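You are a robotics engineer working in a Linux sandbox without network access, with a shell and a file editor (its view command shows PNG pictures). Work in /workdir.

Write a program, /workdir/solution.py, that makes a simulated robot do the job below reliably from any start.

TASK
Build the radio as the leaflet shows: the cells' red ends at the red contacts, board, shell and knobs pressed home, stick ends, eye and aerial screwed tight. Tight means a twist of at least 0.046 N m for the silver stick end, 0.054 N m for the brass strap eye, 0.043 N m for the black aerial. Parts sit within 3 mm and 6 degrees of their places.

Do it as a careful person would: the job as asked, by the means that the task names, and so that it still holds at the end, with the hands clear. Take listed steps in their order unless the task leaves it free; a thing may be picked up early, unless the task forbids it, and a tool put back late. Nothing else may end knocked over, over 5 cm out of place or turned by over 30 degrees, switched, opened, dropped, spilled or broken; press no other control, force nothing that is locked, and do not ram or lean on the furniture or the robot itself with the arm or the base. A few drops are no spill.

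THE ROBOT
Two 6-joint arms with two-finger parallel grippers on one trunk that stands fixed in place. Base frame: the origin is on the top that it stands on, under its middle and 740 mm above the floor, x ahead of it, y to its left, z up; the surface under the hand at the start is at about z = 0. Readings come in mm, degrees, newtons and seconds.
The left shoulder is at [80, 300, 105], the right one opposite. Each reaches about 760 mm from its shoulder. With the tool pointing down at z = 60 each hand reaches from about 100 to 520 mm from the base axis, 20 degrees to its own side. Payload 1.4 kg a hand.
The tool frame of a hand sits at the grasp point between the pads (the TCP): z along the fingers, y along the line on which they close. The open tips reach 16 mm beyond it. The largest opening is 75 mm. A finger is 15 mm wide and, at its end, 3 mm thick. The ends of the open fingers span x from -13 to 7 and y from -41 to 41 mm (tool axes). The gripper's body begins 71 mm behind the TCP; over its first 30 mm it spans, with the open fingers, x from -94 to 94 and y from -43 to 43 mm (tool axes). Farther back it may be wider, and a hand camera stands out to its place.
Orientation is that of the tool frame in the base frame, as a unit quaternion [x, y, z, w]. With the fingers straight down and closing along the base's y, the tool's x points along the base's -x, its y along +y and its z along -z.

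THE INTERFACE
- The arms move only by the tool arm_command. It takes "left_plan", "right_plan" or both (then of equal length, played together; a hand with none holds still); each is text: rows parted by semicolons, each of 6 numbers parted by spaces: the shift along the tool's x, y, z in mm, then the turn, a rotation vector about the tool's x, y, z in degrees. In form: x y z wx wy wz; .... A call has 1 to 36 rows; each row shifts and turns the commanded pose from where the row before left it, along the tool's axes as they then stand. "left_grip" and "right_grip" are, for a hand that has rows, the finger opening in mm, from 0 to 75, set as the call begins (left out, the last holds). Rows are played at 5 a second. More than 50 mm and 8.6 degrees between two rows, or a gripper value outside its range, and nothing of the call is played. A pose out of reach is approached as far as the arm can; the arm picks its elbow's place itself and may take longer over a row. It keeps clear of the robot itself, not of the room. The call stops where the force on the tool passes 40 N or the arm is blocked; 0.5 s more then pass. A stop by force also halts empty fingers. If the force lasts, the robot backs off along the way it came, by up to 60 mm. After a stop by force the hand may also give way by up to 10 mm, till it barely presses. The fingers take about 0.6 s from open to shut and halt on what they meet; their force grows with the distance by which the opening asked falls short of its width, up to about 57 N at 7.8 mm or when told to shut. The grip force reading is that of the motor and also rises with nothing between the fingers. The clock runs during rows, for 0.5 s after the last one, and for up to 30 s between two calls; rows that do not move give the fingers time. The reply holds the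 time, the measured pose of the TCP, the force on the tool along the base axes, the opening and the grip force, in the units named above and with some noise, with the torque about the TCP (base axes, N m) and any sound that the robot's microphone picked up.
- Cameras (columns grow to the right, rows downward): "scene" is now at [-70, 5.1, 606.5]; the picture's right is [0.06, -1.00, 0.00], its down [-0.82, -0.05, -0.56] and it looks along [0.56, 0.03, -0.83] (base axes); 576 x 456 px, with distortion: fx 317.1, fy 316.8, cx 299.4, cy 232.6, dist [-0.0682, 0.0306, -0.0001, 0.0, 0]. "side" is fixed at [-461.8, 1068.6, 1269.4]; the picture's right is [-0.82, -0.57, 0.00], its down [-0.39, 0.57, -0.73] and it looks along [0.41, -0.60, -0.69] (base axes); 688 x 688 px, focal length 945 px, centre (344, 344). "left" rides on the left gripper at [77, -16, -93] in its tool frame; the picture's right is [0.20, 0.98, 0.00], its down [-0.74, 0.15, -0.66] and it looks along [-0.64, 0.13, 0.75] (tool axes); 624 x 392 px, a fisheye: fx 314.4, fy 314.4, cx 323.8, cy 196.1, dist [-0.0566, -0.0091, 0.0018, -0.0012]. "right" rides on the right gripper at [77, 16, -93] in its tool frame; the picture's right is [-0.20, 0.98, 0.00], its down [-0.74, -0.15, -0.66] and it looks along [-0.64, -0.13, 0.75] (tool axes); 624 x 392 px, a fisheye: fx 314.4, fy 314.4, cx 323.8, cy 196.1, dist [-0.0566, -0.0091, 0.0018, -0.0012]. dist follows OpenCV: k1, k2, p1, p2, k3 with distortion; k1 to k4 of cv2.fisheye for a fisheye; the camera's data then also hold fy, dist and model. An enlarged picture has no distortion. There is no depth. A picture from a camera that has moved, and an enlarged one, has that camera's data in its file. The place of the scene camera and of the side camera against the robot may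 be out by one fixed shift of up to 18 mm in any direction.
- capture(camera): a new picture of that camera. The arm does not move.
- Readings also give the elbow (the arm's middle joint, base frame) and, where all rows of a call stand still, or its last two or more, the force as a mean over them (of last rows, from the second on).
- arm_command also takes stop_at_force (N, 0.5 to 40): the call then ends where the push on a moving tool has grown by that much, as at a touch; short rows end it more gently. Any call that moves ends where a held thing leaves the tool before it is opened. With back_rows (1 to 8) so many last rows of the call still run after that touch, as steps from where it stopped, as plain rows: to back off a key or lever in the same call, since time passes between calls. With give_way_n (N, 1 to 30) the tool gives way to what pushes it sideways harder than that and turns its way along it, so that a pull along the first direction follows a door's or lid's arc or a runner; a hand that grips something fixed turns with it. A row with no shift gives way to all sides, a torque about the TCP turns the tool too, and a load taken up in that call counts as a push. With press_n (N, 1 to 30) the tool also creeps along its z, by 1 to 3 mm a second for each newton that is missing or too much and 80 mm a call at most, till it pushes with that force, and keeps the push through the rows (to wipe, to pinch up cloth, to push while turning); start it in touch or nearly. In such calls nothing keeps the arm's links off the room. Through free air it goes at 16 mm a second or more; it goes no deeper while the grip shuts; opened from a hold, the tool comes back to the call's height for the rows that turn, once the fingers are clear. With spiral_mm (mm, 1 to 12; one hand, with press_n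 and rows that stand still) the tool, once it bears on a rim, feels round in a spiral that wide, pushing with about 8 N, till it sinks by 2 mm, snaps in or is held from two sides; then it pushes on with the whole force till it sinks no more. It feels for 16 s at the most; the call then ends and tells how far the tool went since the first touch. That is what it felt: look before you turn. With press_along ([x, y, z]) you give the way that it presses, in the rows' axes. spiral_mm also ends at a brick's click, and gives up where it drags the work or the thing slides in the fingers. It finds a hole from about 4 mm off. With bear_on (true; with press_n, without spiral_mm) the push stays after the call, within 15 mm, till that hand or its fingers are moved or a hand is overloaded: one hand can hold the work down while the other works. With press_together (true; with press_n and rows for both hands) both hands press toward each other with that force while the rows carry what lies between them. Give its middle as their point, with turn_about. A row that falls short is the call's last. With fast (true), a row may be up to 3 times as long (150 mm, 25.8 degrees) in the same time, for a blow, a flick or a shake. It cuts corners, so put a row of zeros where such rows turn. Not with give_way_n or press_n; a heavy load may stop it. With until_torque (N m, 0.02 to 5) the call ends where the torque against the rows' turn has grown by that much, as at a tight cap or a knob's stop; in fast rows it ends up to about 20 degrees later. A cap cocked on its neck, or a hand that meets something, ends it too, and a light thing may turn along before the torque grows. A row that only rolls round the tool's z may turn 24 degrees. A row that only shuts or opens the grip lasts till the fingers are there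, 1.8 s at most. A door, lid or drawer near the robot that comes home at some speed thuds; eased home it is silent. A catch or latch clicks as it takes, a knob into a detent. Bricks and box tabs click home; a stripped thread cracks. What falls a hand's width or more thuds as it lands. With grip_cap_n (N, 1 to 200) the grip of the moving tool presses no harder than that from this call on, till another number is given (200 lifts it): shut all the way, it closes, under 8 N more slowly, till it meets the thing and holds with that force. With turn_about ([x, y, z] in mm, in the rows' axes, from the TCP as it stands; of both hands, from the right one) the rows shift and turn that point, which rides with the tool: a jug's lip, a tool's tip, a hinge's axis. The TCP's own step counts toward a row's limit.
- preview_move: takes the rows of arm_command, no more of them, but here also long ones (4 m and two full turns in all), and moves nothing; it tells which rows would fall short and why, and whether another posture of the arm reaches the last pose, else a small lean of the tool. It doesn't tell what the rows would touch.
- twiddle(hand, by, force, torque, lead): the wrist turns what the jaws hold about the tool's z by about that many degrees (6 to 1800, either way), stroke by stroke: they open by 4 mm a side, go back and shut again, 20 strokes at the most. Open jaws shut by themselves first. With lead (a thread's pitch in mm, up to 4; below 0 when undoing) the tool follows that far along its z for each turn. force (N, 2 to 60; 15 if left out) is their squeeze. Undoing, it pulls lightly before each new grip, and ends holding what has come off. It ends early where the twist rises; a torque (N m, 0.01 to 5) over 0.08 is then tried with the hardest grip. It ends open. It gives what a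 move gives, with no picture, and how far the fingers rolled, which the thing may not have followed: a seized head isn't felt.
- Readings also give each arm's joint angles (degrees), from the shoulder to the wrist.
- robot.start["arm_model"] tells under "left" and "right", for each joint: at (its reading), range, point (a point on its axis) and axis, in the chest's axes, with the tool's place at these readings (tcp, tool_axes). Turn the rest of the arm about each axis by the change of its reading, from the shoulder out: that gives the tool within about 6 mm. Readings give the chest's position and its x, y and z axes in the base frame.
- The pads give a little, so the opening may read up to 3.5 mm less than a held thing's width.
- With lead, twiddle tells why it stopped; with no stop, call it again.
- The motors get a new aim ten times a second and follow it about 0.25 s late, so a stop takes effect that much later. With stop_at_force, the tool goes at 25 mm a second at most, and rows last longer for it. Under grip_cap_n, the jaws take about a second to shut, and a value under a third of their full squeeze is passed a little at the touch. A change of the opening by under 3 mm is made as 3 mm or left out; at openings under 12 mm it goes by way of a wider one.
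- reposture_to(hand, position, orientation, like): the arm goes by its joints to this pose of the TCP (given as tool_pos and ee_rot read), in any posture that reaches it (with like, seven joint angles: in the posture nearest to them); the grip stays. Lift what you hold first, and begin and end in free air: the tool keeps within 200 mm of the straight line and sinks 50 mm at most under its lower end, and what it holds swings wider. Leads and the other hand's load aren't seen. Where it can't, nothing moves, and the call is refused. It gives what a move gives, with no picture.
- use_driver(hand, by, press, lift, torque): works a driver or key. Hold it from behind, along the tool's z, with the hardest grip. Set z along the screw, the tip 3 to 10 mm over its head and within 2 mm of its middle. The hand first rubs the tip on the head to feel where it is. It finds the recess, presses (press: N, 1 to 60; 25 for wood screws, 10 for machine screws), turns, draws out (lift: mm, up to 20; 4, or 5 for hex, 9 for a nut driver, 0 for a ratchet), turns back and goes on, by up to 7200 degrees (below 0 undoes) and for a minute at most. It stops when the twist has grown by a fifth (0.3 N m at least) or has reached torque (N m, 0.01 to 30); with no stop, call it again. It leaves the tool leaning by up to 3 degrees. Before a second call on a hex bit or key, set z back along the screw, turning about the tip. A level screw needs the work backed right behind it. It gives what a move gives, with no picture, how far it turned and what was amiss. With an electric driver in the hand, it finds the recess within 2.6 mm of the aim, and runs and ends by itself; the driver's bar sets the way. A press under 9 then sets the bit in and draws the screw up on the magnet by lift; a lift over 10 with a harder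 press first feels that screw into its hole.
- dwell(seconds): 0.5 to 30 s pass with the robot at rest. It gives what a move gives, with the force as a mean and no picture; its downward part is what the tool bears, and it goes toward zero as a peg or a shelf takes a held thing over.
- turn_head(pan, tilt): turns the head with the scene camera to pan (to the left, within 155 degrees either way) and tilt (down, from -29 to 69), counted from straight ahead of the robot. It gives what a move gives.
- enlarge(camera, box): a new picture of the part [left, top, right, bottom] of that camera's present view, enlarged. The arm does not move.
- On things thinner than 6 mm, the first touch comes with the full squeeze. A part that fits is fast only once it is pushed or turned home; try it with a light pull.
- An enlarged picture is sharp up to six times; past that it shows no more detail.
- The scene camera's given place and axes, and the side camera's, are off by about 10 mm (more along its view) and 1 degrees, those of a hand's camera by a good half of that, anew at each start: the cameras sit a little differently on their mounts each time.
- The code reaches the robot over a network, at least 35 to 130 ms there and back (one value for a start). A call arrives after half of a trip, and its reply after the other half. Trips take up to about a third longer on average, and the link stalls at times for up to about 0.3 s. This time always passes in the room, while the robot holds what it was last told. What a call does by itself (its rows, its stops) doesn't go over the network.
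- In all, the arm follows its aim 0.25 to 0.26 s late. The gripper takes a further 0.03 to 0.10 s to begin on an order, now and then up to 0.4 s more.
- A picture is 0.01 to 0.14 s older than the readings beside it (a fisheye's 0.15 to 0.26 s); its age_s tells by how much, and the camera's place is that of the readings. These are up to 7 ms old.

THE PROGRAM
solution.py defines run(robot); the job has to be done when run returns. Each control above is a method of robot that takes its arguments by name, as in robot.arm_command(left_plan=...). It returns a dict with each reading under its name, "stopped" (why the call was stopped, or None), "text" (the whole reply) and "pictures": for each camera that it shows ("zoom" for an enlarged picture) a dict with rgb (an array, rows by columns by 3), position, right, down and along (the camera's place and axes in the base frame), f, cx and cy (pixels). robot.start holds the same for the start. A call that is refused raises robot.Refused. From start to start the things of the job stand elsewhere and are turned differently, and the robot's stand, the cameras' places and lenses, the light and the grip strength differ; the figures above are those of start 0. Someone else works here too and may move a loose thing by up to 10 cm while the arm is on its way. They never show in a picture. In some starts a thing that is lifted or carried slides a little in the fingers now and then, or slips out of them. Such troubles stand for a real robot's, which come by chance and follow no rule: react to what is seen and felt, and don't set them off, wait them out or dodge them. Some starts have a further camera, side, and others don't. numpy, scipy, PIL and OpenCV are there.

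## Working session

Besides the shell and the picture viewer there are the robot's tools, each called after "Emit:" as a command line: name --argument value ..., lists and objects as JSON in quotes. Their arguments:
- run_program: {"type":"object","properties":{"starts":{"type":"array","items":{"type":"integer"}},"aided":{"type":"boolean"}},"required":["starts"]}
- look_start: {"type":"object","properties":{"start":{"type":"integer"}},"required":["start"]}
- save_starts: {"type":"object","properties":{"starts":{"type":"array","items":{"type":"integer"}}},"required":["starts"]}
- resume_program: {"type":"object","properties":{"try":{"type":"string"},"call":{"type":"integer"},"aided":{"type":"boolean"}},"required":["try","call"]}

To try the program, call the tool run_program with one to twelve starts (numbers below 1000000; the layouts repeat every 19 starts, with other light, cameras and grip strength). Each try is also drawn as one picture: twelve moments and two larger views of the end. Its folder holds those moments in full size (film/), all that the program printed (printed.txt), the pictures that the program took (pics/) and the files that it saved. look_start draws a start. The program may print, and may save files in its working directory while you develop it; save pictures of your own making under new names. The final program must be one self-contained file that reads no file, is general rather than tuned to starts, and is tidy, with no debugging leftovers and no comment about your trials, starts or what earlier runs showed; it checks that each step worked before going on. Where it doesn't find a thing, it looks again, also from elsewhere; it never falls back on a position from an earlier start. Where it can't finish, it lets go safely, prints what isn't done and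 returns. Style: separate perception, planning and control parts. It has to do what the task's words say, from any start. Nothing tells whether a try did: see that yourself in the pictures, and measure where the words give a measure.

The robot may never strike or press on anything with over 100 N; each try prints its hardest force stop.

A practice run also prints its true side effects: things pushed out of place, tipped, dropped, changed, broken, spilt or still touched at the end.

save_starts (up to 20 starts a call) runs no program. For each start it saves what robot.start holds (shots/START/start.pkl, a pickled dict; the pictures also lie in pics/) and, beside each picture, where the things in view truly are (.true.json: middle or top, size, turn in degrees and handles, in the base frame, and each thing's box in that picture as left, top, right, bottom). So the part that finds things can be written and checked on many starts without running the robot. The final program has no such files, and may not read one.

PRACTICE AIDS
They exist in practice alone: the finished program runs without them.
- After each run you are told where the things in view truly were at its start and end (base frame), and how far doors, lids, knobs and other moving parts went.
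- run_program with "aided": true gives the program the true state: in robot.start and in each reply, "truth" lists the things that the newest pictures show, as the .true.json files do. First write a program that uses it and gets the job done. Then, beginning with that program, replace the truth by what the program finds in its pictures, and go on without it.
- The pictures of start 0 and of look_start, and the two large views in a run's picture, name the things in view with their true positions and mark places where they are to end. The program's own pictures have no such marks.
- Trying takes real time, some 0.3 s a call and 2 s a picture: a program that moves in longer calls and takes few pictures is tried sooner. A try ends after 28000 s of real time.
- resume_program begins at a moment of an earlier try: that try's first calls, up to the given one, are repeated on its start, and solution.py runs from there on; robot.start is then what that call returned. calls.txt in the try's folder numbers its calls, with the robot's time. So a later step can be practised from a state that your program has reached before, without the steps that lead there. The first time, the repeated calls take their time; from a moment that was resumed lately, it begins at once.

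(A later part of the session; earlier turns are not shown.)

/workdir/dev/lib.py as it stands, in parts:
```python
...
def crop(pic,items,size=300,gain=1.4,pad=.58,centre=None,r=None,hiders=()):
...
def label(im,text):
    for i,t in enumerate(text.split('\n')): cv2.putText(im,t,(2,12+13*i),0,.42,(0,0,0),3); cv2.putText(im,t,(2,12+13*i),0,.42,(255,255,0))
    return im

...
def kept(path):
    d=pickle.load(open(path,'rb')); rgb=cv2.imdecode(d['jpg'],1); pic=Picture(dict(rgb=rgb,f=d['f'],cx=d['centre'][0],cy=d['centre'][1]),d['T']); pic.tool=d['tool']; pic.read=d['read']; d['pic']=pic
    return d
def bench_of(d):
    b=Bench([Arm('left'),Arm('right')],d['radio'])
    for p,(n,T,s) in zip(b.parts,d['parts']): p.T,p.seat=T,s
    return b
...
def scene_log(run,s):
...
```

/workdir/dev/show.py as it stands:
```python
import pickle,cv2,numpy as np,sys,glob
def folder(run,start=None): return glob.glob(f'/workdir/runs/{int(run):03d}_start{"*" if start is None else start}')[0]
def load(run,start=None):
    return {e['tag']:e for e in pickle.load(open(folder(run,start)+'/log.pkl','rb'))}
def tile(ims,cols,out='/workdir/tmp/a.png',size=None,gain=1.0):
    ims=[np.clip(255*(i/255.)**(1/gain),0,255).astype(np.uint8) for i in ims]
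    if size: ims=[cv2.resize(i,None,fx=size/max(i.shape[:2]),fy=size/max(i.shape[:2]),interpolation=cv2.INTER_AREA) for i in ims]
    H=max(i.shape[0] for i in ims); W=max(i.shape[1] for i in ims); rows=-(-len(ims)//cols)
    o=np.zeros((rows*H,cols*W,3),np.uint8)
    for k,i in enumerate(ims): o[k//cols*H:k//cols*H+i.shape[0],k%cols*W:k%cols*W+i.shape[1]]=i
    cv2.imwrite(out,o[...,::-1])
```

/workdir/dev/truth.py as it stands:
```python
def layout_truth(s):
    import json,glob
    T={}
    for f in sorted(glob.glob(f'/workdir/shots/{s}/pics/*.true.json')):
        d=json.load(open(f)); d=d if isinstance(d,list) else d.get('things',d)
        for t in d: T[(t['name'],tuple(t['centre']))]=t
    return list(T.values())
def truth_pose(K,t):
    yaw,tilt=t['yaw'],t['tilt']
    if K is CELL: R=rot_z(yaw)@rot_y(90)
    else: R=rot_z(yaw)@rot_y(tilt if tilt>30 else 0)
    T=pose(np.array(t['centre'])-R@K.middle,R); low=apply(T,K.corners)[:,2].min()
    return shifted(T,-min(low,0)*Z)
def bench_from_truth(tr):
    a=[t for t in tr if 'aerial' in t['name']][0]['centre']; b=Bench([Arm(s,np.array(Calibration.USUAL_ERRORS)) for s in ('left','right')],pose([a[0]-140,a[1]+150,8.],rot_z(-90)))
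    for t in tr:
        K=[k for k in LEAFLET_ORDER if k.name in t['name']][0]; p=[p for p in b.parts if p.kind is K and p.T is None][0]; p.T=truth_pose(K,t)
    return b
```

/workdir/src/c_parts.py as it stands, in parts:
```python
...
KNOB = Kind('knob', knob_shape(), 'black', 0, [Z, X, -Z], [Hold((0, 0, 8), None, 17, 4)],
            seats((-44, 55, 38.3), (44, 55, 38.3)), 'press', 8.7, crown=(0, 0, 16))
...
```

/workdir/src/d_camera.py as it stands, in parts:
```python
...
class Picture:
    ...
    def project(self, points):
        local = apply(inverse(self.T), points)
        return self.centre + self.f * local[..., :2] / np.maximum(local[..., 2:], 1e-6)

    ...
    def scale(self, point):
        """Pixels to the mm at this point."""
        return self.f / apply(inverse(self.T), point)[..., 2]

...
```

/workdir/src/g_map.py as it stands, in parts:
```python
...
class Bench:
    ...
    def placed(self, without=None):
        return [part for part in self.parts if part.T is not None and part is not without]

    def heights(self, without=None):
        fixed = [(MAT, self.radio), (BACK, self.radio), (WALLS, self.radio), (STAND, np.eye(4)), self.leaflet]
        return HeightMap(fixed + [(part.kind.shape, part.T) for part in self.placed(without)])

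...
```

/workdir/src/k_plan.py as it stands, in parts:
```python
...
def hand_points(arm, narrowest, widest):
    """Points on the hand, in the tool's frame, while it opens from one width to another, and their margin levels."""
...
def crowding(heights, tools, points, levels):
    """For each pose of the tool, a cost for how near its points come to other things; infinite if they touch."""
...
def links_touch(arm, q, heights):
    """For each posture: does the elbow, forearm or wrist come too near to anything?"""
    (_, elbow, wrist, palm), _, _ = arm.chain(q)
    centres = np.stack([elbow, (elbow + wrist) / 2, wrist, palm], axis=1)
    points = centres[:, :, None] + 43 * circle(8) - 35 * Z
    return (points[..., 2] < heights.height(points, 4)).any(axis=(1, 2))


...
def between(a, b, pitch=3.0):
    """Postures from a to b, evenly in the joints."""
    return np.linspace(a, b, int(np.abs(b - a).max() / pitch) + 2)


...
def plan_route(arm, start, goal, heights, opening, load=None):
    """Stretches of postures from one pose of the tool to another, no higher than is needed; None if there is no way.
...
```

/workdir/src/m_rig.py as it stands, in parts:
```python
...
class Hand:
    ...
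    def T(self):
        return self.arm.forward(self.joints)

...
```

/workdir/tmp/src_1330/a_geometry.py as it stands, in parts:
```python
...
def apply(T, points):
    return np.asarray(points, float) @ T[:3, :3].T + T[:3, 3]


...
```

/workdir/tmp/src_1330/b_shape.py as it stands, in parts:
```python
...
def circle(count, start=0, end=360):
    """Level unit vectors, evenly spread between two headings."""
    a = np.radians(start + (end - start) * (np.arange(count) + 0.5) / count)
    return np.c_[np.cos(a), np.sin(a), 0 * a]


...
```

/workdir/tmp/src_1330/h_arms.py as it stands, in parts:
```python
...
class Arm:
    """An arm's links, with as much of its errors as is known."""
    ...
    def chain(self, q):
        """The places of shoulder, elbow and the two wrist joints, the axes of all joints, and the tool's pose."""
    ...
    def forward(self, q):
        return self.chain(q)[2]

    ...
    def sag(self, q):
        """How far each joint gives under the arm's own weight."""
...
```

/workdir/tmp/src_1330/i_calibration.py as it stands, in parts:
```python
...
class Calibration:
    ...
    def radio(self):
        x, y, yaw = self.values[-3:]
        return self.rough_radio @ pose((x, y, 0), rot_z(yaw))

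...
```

View /workdir/tmp/a.png

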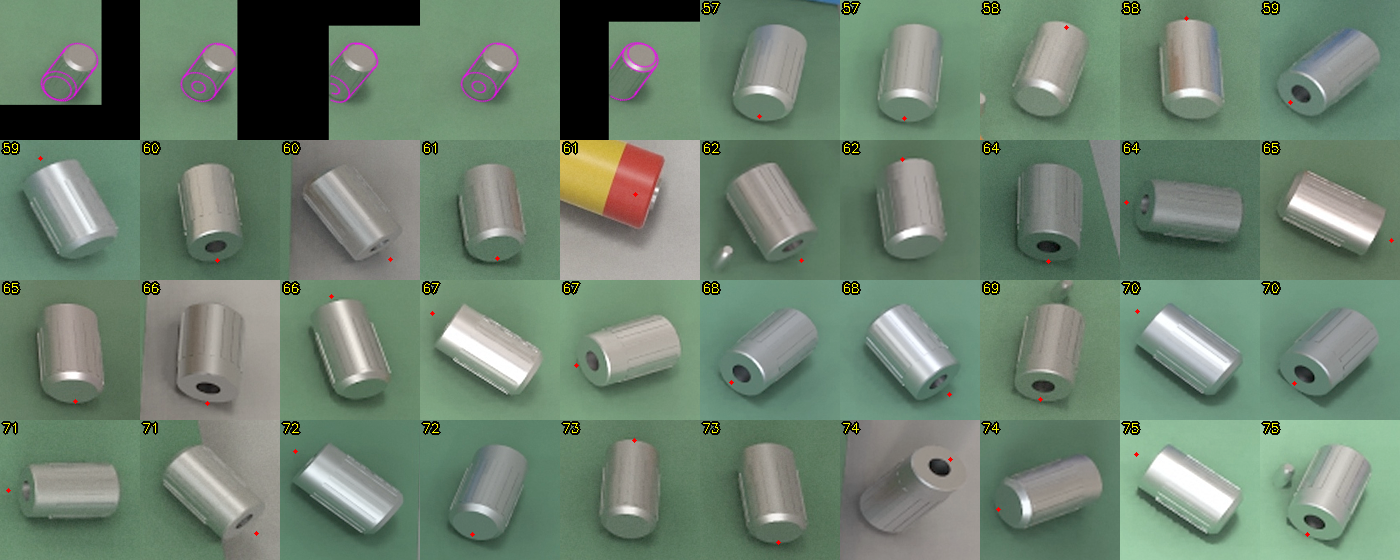

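```bash
cd /workdir; export PYTHONPATH=$PYTHONPATH:/workdir/dev OMP_NUM_THREADS=1; grep -h "leaflet\|radio fit" runs/022_start82/trace.txt | head -4 | cut -c1-120;  grep -h "leaflet" runs/022*/trace.txt | cut -c14-80
cat > tmp/s8.py <<'E'
exec(open('/workdir/dev/lib.py').read())
exec(open('/workdir/dev/truth.py').read())
d=kept(sorted(glob.glob('runs/022_start82/keep/*radio.pkl'))[-1]); b=bench_of(d); c=pickle.load(open('runs/022_start82/cal.pkl','rb')); arm=Arm('right',c['values'][24:48].reshape(4,6)); q=d['read']; q=q+arm.sag(q)
H=b.heights(); ready=np.array([0,-5,95,62,90,0.]); print(plan_route(arm,arm.forward(q),arm.forward(ready),H,74.8) is None); Q=between(q,ready)[:8]; print(links_touch(arm,Q,H)*1, crowding(H,arm.forward(Q),*hand_points(arm,75,75)),[p.round() for p in arm.chain(q)[0]])
ims=[]
for s in (57,60,62,63,64,66,69,73,75,70):
    b,pics=scene_log(21 if s<67 else 22,s)
    for part,pic in zip(b.placed(),pics[-len(b.placed()):]):
        if part.kind is KNOB: ims.append(label(crop(pic,[],200,2.2,centre=apply(part.T,KNOB.middle),r=15),str(s)+f' {part.T[2,2]:.1f}')); e=(pic.project(apply(part.T,(0,0,0)))-pic.project(apply(part.T,KNOB.middle)))/pic.scale(part.T[:3,3])*100/15+100; cv2.circle(ims[-1],tuple(e.round().astype(int)),2,(255,0,0),-1)
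tile(ims,7,size=200)
E
python tmp/s8.py
```

```text
[   3   10.7]  radio fit 0.63 [-12.27  23.72  -5.12  -0.45  -0.08  -0.31]
[   4   10.7]  radio fit 0.72 [ 0.62 -2.44  3.92  0.07  0.5   0.2 ]
[  20   10.7]  leaflet 0.58 [-12.2    2.22   0.92  -0.12  -0.24  -4.31]
[  29   29.5]  radio fit 0.61 [12.94  3.69 13.58  1.72 -4.12  2.01]
  leaflet 0.56 [-30.71 -18.38   0.19  -0.05  -0.21  -2.05]
  leaflet 0.62 [  8.92 -21.85   0.64  -0.09  -0.67  -1.07]
  leaflet 0.62 [-76.51  10.7    0.66  -0.    -0.31  -1.78]
  leaflet 0.61 [26.41 -1.09  0.23  0.03 -0.16 -0.44]
  leaflet 0.53 [-15.03  -2.44   1.14  -0.1   -0.33  -4.77]
  leaflet 0.62 [-50.56 -27.07   0.81  -0.06  -0.44   2.85]
  leaflet 0.54 [19.42 -5.71  0.23 -0.16 -0.28  0.22]
  leaflet 0.58 [-72.99  -6.35   1.92   0.17  -0.84  -3.4 ]
  leaflet 0.61 [107.67 -16.62  -0.56   0.2    0.43   2.84]
  leaflet 0.58 [-12.2    2.22   0.92  -0.12  -0.24  -4.31]
True
[1 0 0 0 0 0 0 0] [0. 0. 0. 0. 0. 0. 0. 0.] [array([  63., -282.,  102.]), array([  64., -195.,  352.]), array([ 77.,  51., 405.]), array([ 78.,  59., 331.])]
```

View /workdir/tmp/a.png

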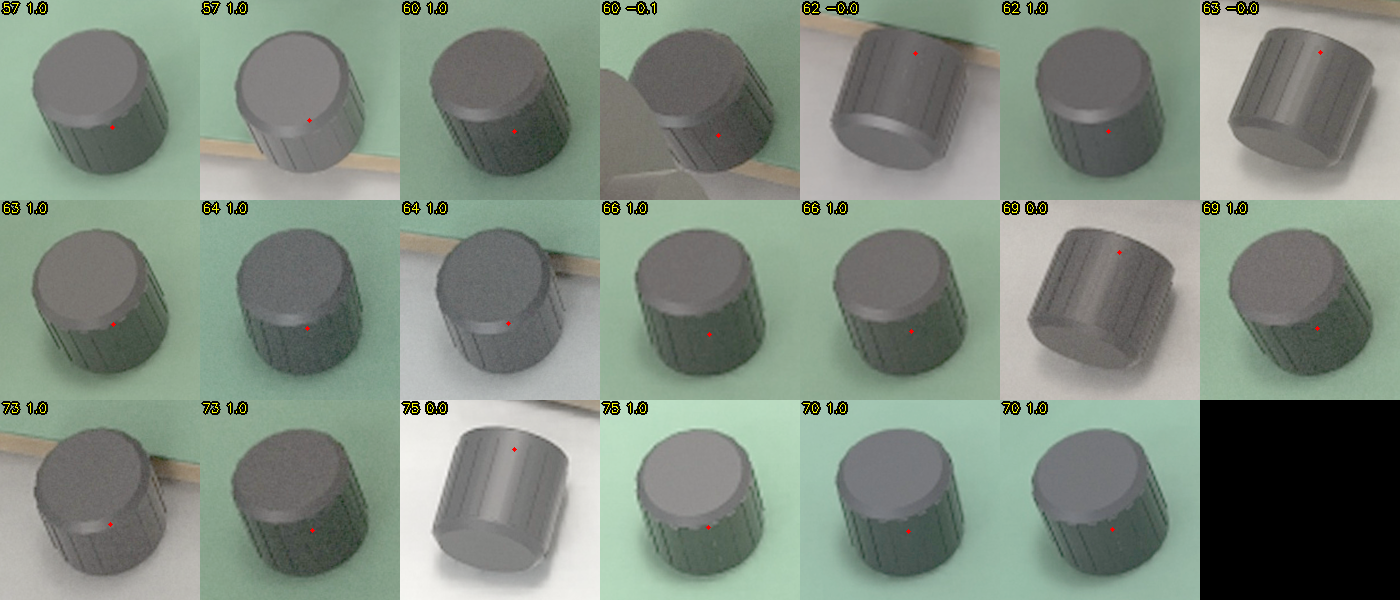

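```bash
cd /workdir; grep -h -B1 -A2 "stop_at_force" runs/019_start{19,21,23}/trace.txt | sed -E 's/\(the readings.*//; s/ +/ /g; s/arm_com //' | cut -c1-170 | head -48
```

```text
[ 107 221.9] enter
[ 108 223.6] . l 7 {'stop_at_force': 6} [320.58 132.82 73.48] F [-1.9, 1.8, -0.3] w 15.7 44.9 stopped in row 4 (left hand): the force on the tool changed by as much as wa
[ 109 240.8] . l 2 {'press_n': 9, 'spiral_mm': 6} [318.39 129.09 72.85] F [5.1, 2.5, 10.8] w 15.7 45.1 the left tool went since the first touch: [-0.5, -0.9, 0.1]
[ 110 242.6] . l 6 {'press_n': 1.5} [314.8 123.43 72.81] F [3.0, 0.7, 4.7] w 15.7 44.2 
--
[ 120 252.8] enter
[ 121 254.6] . l 7 {'stop_at_force': 6} [320.06 131.84 73.38] F [-1.9, 2.0, 0.3] w 15.7 44.9 stopped in row 4 (left hand): the force on the tool changed by as much as was
[ 122 271.8] . l 2 {'press_n': 9, 'spiral_mm': 6} [317.75 127.62 72.3 ] F [6.2, 2.2, 10.7] w 15.7 44.7 the left tool went since the first touch: [-0.6, -0.9, -0.1]
[ 123 273.5] . l 6 {'press_n': 1.5} [313. 113.24 71.04] F [0.7, -0.2, 0.8] w 15.7 45.0 
--
[ 137 288.6] enter
[ 138 291.0] . l 7 {'stop_at_force': 6} [321.21 131.91 65.87] F [-0.8, -0.5, 2.5] w 15.7 45.0 stopped in row 7 (left hand): the force on the tool changed by as much as wa
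[ 139 292.8] . l 6 {'press_n': 1.5} [321.21 132.11 65.78] F [2.2, -2.1, 2.6] w 15.7 44.7 
[ 140 292.8] held knob 0.87 moved [0. 0.03 0.01] [-0. 0.01 0. ] vs truth [ 0.9 0.5 -1.8]
--
[ 165 327.7] enter
[ 166 329.5] . l 7 {'stop_at_force': 6} [322.73 46.61 74.24] F [-1.5, 1.4, -0.3] w 15.6 45.5 stopped in row 4 (left hand): the force on the tool changed by as much as was
[ 167 346.7] . l 2 {'press_n': 9, 'spiral_mm': 6} [318.46 42.32 73.19] F [5.8, -0.3, 9.5] w 15.6 45.9 the left tool went since the first touch: [-1.3, -1.9, 0.3]
[ 168 348.5] . l 6 {'press_n': 1.5} [315.05 39.78 73.46] F [3.4, 1.4, 3.5] w 15.6 46.1 
--
[ 182 363.7] enter
[ 183 366.0] . l 7 {'stop_at_force': 6} [320.98 45.77 66.17] F [0.1, -1.3, 4.6] w 15.6 45.8 
[ 184 366.0] held knob 0.85 moved [0.03 0.1 0.04] [-0.08 0.08 0. ] vs truth [ 1.2 -0. -2.4]
[ 184 366.0] radio seen off by [ 0.61 0.89 -0.15] [-0.07 0.18 0.18]
--
[ 205 398.0] enter
[ 206 400.3] . l 7 {'stop_at_force': 6} [268.88 143.07 44.06] F [-1.6, 0.7, 1.4] w 41.0 43.7 stopped in row 6 (left hand): the force on the tool changed by as much as was
[ 207 402.1] . l 6 {'press_n': 1.5} [268.67 142.87 44.16] F [-1.1, 1.2, 0.9] w 41.0 44.6 
[ 208 402.1] held red gimbal 0.6 moved [-0.12 0.06 -0.02] [-0.14 0.77 0.28] vs truth [ 0.3 -0.2 0.8]
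--
[ 261 518.4] enter
[ 262 520.0] . l 5 {'stop_at_force': 6} [270.08 145.04 80.43] F [0.9, 0.3, 2.0] w 10.9 39.3 stopped in row 4 (left hand): the force on the tool changed by as much as was 
[ 263 537.2] . l 2 {'press_n': 9, 'spiral_mm': 6} [268.12 138.57 74.37] F [3.9, 3.6, 12.8] w 10.8 39.3 the left tool went since the first touch: [-0.8, -4.0, -4.7]
[ 264 539.0] . l 6 {'press_n': 1.5} [268.01 137.86 75.47] F [0.1, 3.7, 3.6] w 10.8 39.3 
--
[ 332 753.6] enter
[ 333 755.4] . r 6 {'stop_at_force': 6} [322.14 83.55 49.24] F [-0.2, 1.0, 0.3] w 25.0 44.5 stopped in row 3 (right hand): the force on the tool changed by as much as was
[ 334 772.6] . r 2 {'press_n': 9, 'spiral_mm': 6} [325.13 78.82 48.68] F [1.7, 5.6, 6.5] w 25.0 44.9 the right tool went since the first touch: [1.9, -2.7, 0.6]
[ 335 774.4] . r 6 {'press_n': 1.5} [323.56 72.86 48.73] F [0.1, 2.0, 3.8] w 25.0 45.0 
--
[ 349 789.7] enter
[ 350 791.5] . r 6 {'stop_at_force': 6} [319.56 81.45 49.94] F [-2.6, -3.3, -0.6] w 25.0 44.1 stopped in row 4 (right hand): the force on the tool changed by as much as w
[ 351 799.9] . r 2 {'press_n': 9, 'spiral_mm': 6} [319.4 85.3 41.65] F [-2.2, -3.5, -0.3] w 25.0 45.0 stopped in row 2 (right hand): it sank and bears again, or is held f
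[ 352 801.7] . r 6 {'press_n': 1.5} [319.3 85.61 41.55] F [-0.9, -3.6, -1.0] w 25.0 44.9 
--
[ 380 853.5] enter
[ 381 855.0] . l 6 {'stop_at_force': 6} [320.96 88.4 76.42] F [-1.0, 0.4, 0.7] w 12.1 41.8 stopped in row 2 (left hand): the force on the tool changed by as much as was a
[ 382 872.2] . l 2 {'press_n': 9, 'spiral_mm': 6} [318.58 91.28 75.47] F [-0.2, -3.3, 7.8] w 12.1 42.3 the left tool went since the first touch: [-2.3, 0.8, 0.1]
```

```bash
cd /workdir && wc -l src/*.py && cat src/a_geometry.py src/m_rig.py
```

```text
   113 src/a_geometry.py
   166 src/b_shape.py
   252 src/c_parts.py
    77 src/d_camera.py
   119 src/e_fit.py
   312 src/f_find.py
   160 src/g_map.py
   106 src/h_arms.py
    86 src/i_calibration.py
   402 src/k_plan.py
   203 src/m_rig.py
   394 src/n_skills.py
    28 src/o_job.py
  2418 total
"""Builds the kit radio with two arms.

Parts of this file:
  geometry    poses and rotations
  shapes      what the kit's parts and the fingers look like
  perception  cameras, fitting shapes to pictures, finding parts
  arms        kinematics and the correction of the readings by sight
  planning    grasps, views, free places and paths
  control     moves and the skills made of them
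  job         the leaflet's steps

Lengths are in mm, angles in degrees, forces in N. Poses are 4 x 4 matrices.
"""
import functools
import itertools
from dataclasses import dataclass, replace

import cv2
import numpy as np
from scipy.spatial import ConvexHull
from scipy.spatial.transform import Rotation


class Setback(Exception):
    """A step went otherwise than planned."""


# ======================================================================
# Geometry
# ======================================================================

X, Y, Z = np.eye(3)
DOWN = np.diag([-1.0, 1.0, -1.0])  # fingers straight down, hand camera toward the robot
UPWARD = np.outer(np.eye(4)[2], np.eye(4)[3])  # added to poses, it lifts them by a millimetre


def rot_x(angle):
    c, s = np.cos(np.radians(angle)), np.sin(np.radians(angle))
    return np.array([[1, 0, 0], [0, c, -s], [0, s, c]])


def rot_y(angle):
    c, s = np.cos(np.radians(angle)), np.sin(np.radians(angle))
    return np.array([[c, 0, s], [0, 1, 0], [-s, 0, c]])


def rot_z(angle):
    c, s = np.cos(np.radians(angle)), np.sin(np.radians(angle))
    return np.array([[c, -s, 0], [s, c, 0], [0, 0, 1]])


def turn(vector):
    """Rotation matrix of a rotation vector."""
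    return cv2.Rodrigues(np.radians(np.asarray(vector, float)))[0]


def turn_vector(R):
    return Rotation.from_matrix(R).as_rotvec(degrees=True)


def pose(position=(0, 0, 0), R=None):
    T = np.eye(4)
    T[:3, 3] = position
    if R is not None:
        T[:3, :3] = R
    return T


def inverse(T):
    return pose(-T[:3, :3].T @ T[:3, 3], T[:3, :3].T)


def apply(T, points):
    return np.asarray(points, float) @ T[:3, :3].T + T[:3, 3]


def shifted(T, shift):
    return pose(T[:3, 3] + shift, T[:3, :3])


def step_between(A, B):
    """Shift and turn, along A's own axes, that lead from pose A to pose B."""
    D = inverse(A) @ B
    return np.r_[D[:3, 3], turn_vector(D[:3, :3])]


def stepped(T, step):
    return T @ pose(step[:3], turn(step[3:]))


def norm(vectors):
    return np.linalg.norm(vectors, axis=-1)


def unit(vectors):
    vectors = np.asarray(vectors, float)
    return vectors / (norm(vectors)[..., None] + 1e-12)


def angle_between(a, b):
    return np.degrees(np.arccos(np.clip(unit(a) @ unit(b), -1, 1)))


def turn_onto(a, b):
    """Smallest rotation that takes direction a to direction b."""
    axis = np.cross(a, b)
    if norm(axis) < 1e-9:
        axis = np.cross(a, X if abs(unit(a)[0]) < 0.9 else Y)
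    return turn(unit(axis) * angle_between(a, b))


def heading(vector):
    return np.degrees(np.arctan2(vector[1], vector[0]))


# ======================================================================
# Control: moves and pictures
# ======================================================================

FRICTION_PLAY = np.array([0.6, 0.8, 1.0, 1.0, 0.6, 1.0])  # a joint has to be turned so far to be sure to follow


def plan_text(rows):
    return '; '.join(' '.join(f'{value:.3f}' for value in row) for row in rows)


def rows_along(start, path, pace, easing):
    """Rows from the start through a dense path of poses, each at most pace mm long, and ever shorter if easing."""
    rows, last = [], start
    for T, following in zip(path, [*path[1:], None]):
        step = None if following is None else step_between(last, following)
        longest = min(pace, 1 + 0.4 * norm(path[-1][:3, 3] - last[:3, 3])) if easing else pace
        if step is None or norm(step[:3]) > longest or norm(step[3:]) > 8.3:
            for U in straight(last, T, 45)[1:] if norm(step_between(last, T)[3:]) > 8.5 else [T]:
                rows.append(step_between(last, U))
                last = U
    return rows


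def zoom_box(lens, camera, point, radius):
    """The part of a camera's plain picture that holds a ball around a point."""
    centre = apply(inverse(camera), point)
    pixel, half = lens.pixels(centre)[0], radius * lens.focal[0] / norm(centre)
    pixel = np.clip(pixel, half / 2, lens.size - half / 2)
    return [int(v) for v in np.r_[np.maximum(pixel - half, 0), np.minimum(pixel + half, lens.size)]]


class Rig:
    """The robot, with its latest readings and what is known of its errors."""

    def __init__(self, robot):
        self.robot, self.readings = robot, robot.start
        self.heard = ''  # the sounds since this was last cleared
        pictures = robot.start['pictures']
        self.hands = {arm: Hand(self, arm, Lens(pictures[arm.side])) for arm in (Arm('left'), Arm('right'))}
        self.calibration = Calibration({arm: inverse(hand.read_pose) @ camera_pose(pictures[arm.side])
                                        for arm, hand in self.hands.items()})
        self.scene_lens, self.scene_camera = Lens(pictures['scene']), camera_pose(pictures['scene'])

    def call(self, control, **arguments):
        try:
            reply = getattr(self.robot, control)(**arguments)
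        except self.robot.Refused as refusal:
            raise Setback(f'{control} was refused: {refusal}') from refusal
        if 'left_tool_pos' in reply:
            self.readings = reply
        self.heard += ' '.join(line for line in reply['text'].splitlines() if 'heard' in line)
        return reply

    def scene_picture(self, point, radius):
        box = zoom_box(self.scene_lens, self.scene_camera, point, radius)
        arms = [(arm.shape(hand.joints), np.eye(4), 0.0) for arm, hand in self.hands.items()]
        return Picture(self.call('enlarge', camera='scene', box=box)['pictures']['zoom'], self.scene_camera, arms)

    def turn_head(self, pan, tilt):
        self.call('turn_head', pan=pan, tilt=tilt)
        self.scene_camera = camera_pose(self.call('capture', camera='scene')['pictures']['scene'])


class Hand:
    """One arm with its gripper and camera. All poses given to it are true ones, not readings."""

    def __init__(self, rig, arm, lens):
        self.rig, self.arm, self.lens = rig, arm, lens
        self.ideal = Arm(arm.side)  # the arm as the robot's readings have it
        self.parked = False

    def reading(self, name):
        return self.rig.readings[f'{self.arm.side}_{name}']

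    @property
    def read_pose(self):
        return pose(self.reading('tool_pos'), Rotation.from_quat(self.reading('ee_rot')).as_matrix())

    @property
    def joints(self):
        read = self.ideal.backward(self.read_pose)
        return read + self.arm.sag(read)

    @property
    def T(self):
        return self.arm.forward(self.joints)

    @property
    def width(self):
        return self.reading('width')

    def picture(self, point, radius):
        """An enlarged picture of a ball around a point; it also notes the joint readings and the tool's pose."""
        calibration = self.rig.calibration
        box = zoom_box(self.lens, self.T @ calibration.mount(self.arm), point, radius)
        data = self.rig.call('enlarge', camera=self.arm.side, box=box)['pictures']['zoom']
        read = self.ideal.backward(camera_pose(data) @ inverse(calibration.stated_mounts[self.arm]))
        tool = self.arm.forward(read + self.arm.sag(read))
        picture = Picture(data, tool @ calibration.mount(self.arm), [(finger_shape(round(2 * self.width) / 2), tool, -0.4)])
        picture.read, picture.tool = read, tool
        return picture

    def commands(self, postures):
        """The poses to ask for, so that the arm comes to these postures."""
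        return self.ideal.forward(postures - self.arm.sag(postures))

    def rows(self, stretches, pace, easing=False):
        """Rows along stretches of postures, with a halt after each."""
        rows, last = [], self.read_pose
        for postures in stretches:
            if not np.isfinite(postures).all():
                raise Setback('a pose is out of reach')
            path = self.commands(postures)
            rows += rows_along(last, path, pace, easing) + [np.zeros(6)]
            last = path[-1]
        return rows

    def play(self, rows, opening=None, **options):
        self.parked = False
        if opening is not None:
            options[f'{self.arm.side}_grip'] = float(np.clip(opening, 0, 75))
        for first in range(0, len(rows), 36):
            reply = self.rig.call('arm_command', **{f'{self.arm.side}_plan': plan_text(rows[first:first + 36])}, **options)
            if reply['stopped'] or 'out of reach' in reply['text']:
                break
        return reply

    def follow(self, stretches, opening=None, pace=42.0):
        """A move through free air."""
        reply = self.play(self.rows(stretches, pace) + [np.zeros(6)], opening)
        miss = step_between(self.T, self.arm.forward(stretches[-1][-1]))
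        if reply['stopped'] or norm(miss[:3]) > 15 or norm(miss[3:]) > 6:
            raise Setback(f'the {self.arm.side} arm stopped short: {reply["stopped"] or "out of reach"}')

    def line_to(self, T):
        return [self.arm.backward(straight(self.T, T, 0.5))]

    def go_straight(self, T, opening=None, pace=15.0):
        self.follow(self.line_to(T), opening, pace)

    def ease_to(self, T, opening=None):
        """Goes straight to T, slowly over the last millimetres, where the joints' friction then lags evenly."""
        self.play(self.rows(self.line_to(T), 12, easing=True), opening)

    def approach(self, T, back, free=False):
        """Backs off and comes slowly to T, which makes up for the miss of a like approach before.

        If the tool is free to swerve, every joint is moved, so that its friction and play end up as before.
        """
        goal = self.arm.backward(T)
        away = self.arm.backward(shifted(T, 4 * back)) - goal
        if not np.isfinite(away).all():
            raise Setback('a pose is out of reach')
        away = np.where(away > -0.05, 1, -1) * np.maximum(np.abs(away), FRICTION_PLAY * free)
        path = [self.read_pose, *self.commands(np.linspace(goal + away, goal, 5))]
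        rows = [step_between(A, B) for A, B in zip(path, path[1:])]
        self.play([rows[0], np.zeros(6), *rows[1:], np.zeros(6)])

    def settle_at(self, T, tolerance, back):
        """Comes to rest at T, within a tolerance across and along the way back."""
        for _ in range(4):
            miss = self.T[:3, 3] - T[:3, 3]
            if norm(np.cross(miss, back)) < tolerance[0] and abs(miss @ back) < tolerance[1]:
                return
            self.approach(T, back)

    def feel_to(self, T, force):
        """Goes straight toward T until the tool is pushed back with this force. True if it met something."""
        return bool(self.play(self.rows(self.line_to(T), 2.5), stop_at_force=force)['stopped'])

    def pushing(self, force):
        """The options of a move that pushes straight down with this force."""
        return {'press_n': force, 'press_along': [float(v) for v in -self.T[2, :3]]}

    def press(self, force, seconds, **options):
        """Pushes straight down, from a touch or nearly."""
        return self.play([np.zeros(6)] * round(5 * seconds), **self.pushing(force), **options)

    def twist(self, postures, torque, **options):
        """Turns through these postures until it takes this torque. Returns the angle, and whether the torque came."""
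        before = self.T
        rows = [step_between(A, B) for A, B in itertools.pairwise(self.commands(postures[::4]))]
        stopped = self.play(rows, until_torque=torque, **options)['stopped']
        if stopped and 'torque' not in stopped:
            raise Setback(f'the turn was stopped: {stopped}')
        return (heading(before[:, 1]) - heading(self.T[:, 1]) + 60) % 360 - 60, bool(stopped)

    def ease_off(self):
        """Takes back a push, so that the hand stays where it is when the fingers open."""
        self.press(1.5, 1.2)

    def grip(self, opening, **options):
        return self.play([np.zeros(6)], opening, **options)

    def falls_short(self, stretches):
        """Would the robot refuse part of this way, to keep clear of itself?"""
        path = np.vstack(stretches)
        path = self.commands(path[np.linspace(0, len(path) - 1, 24).astype(int)])
        rows = [step_between(A, B) for A, B in zip([self.read_pose, *path], path)]
        return 'fall short' in self.rig.call('preview_move', **{f'{self.arm.side}_plan': plan_text(rows)})['text']
```

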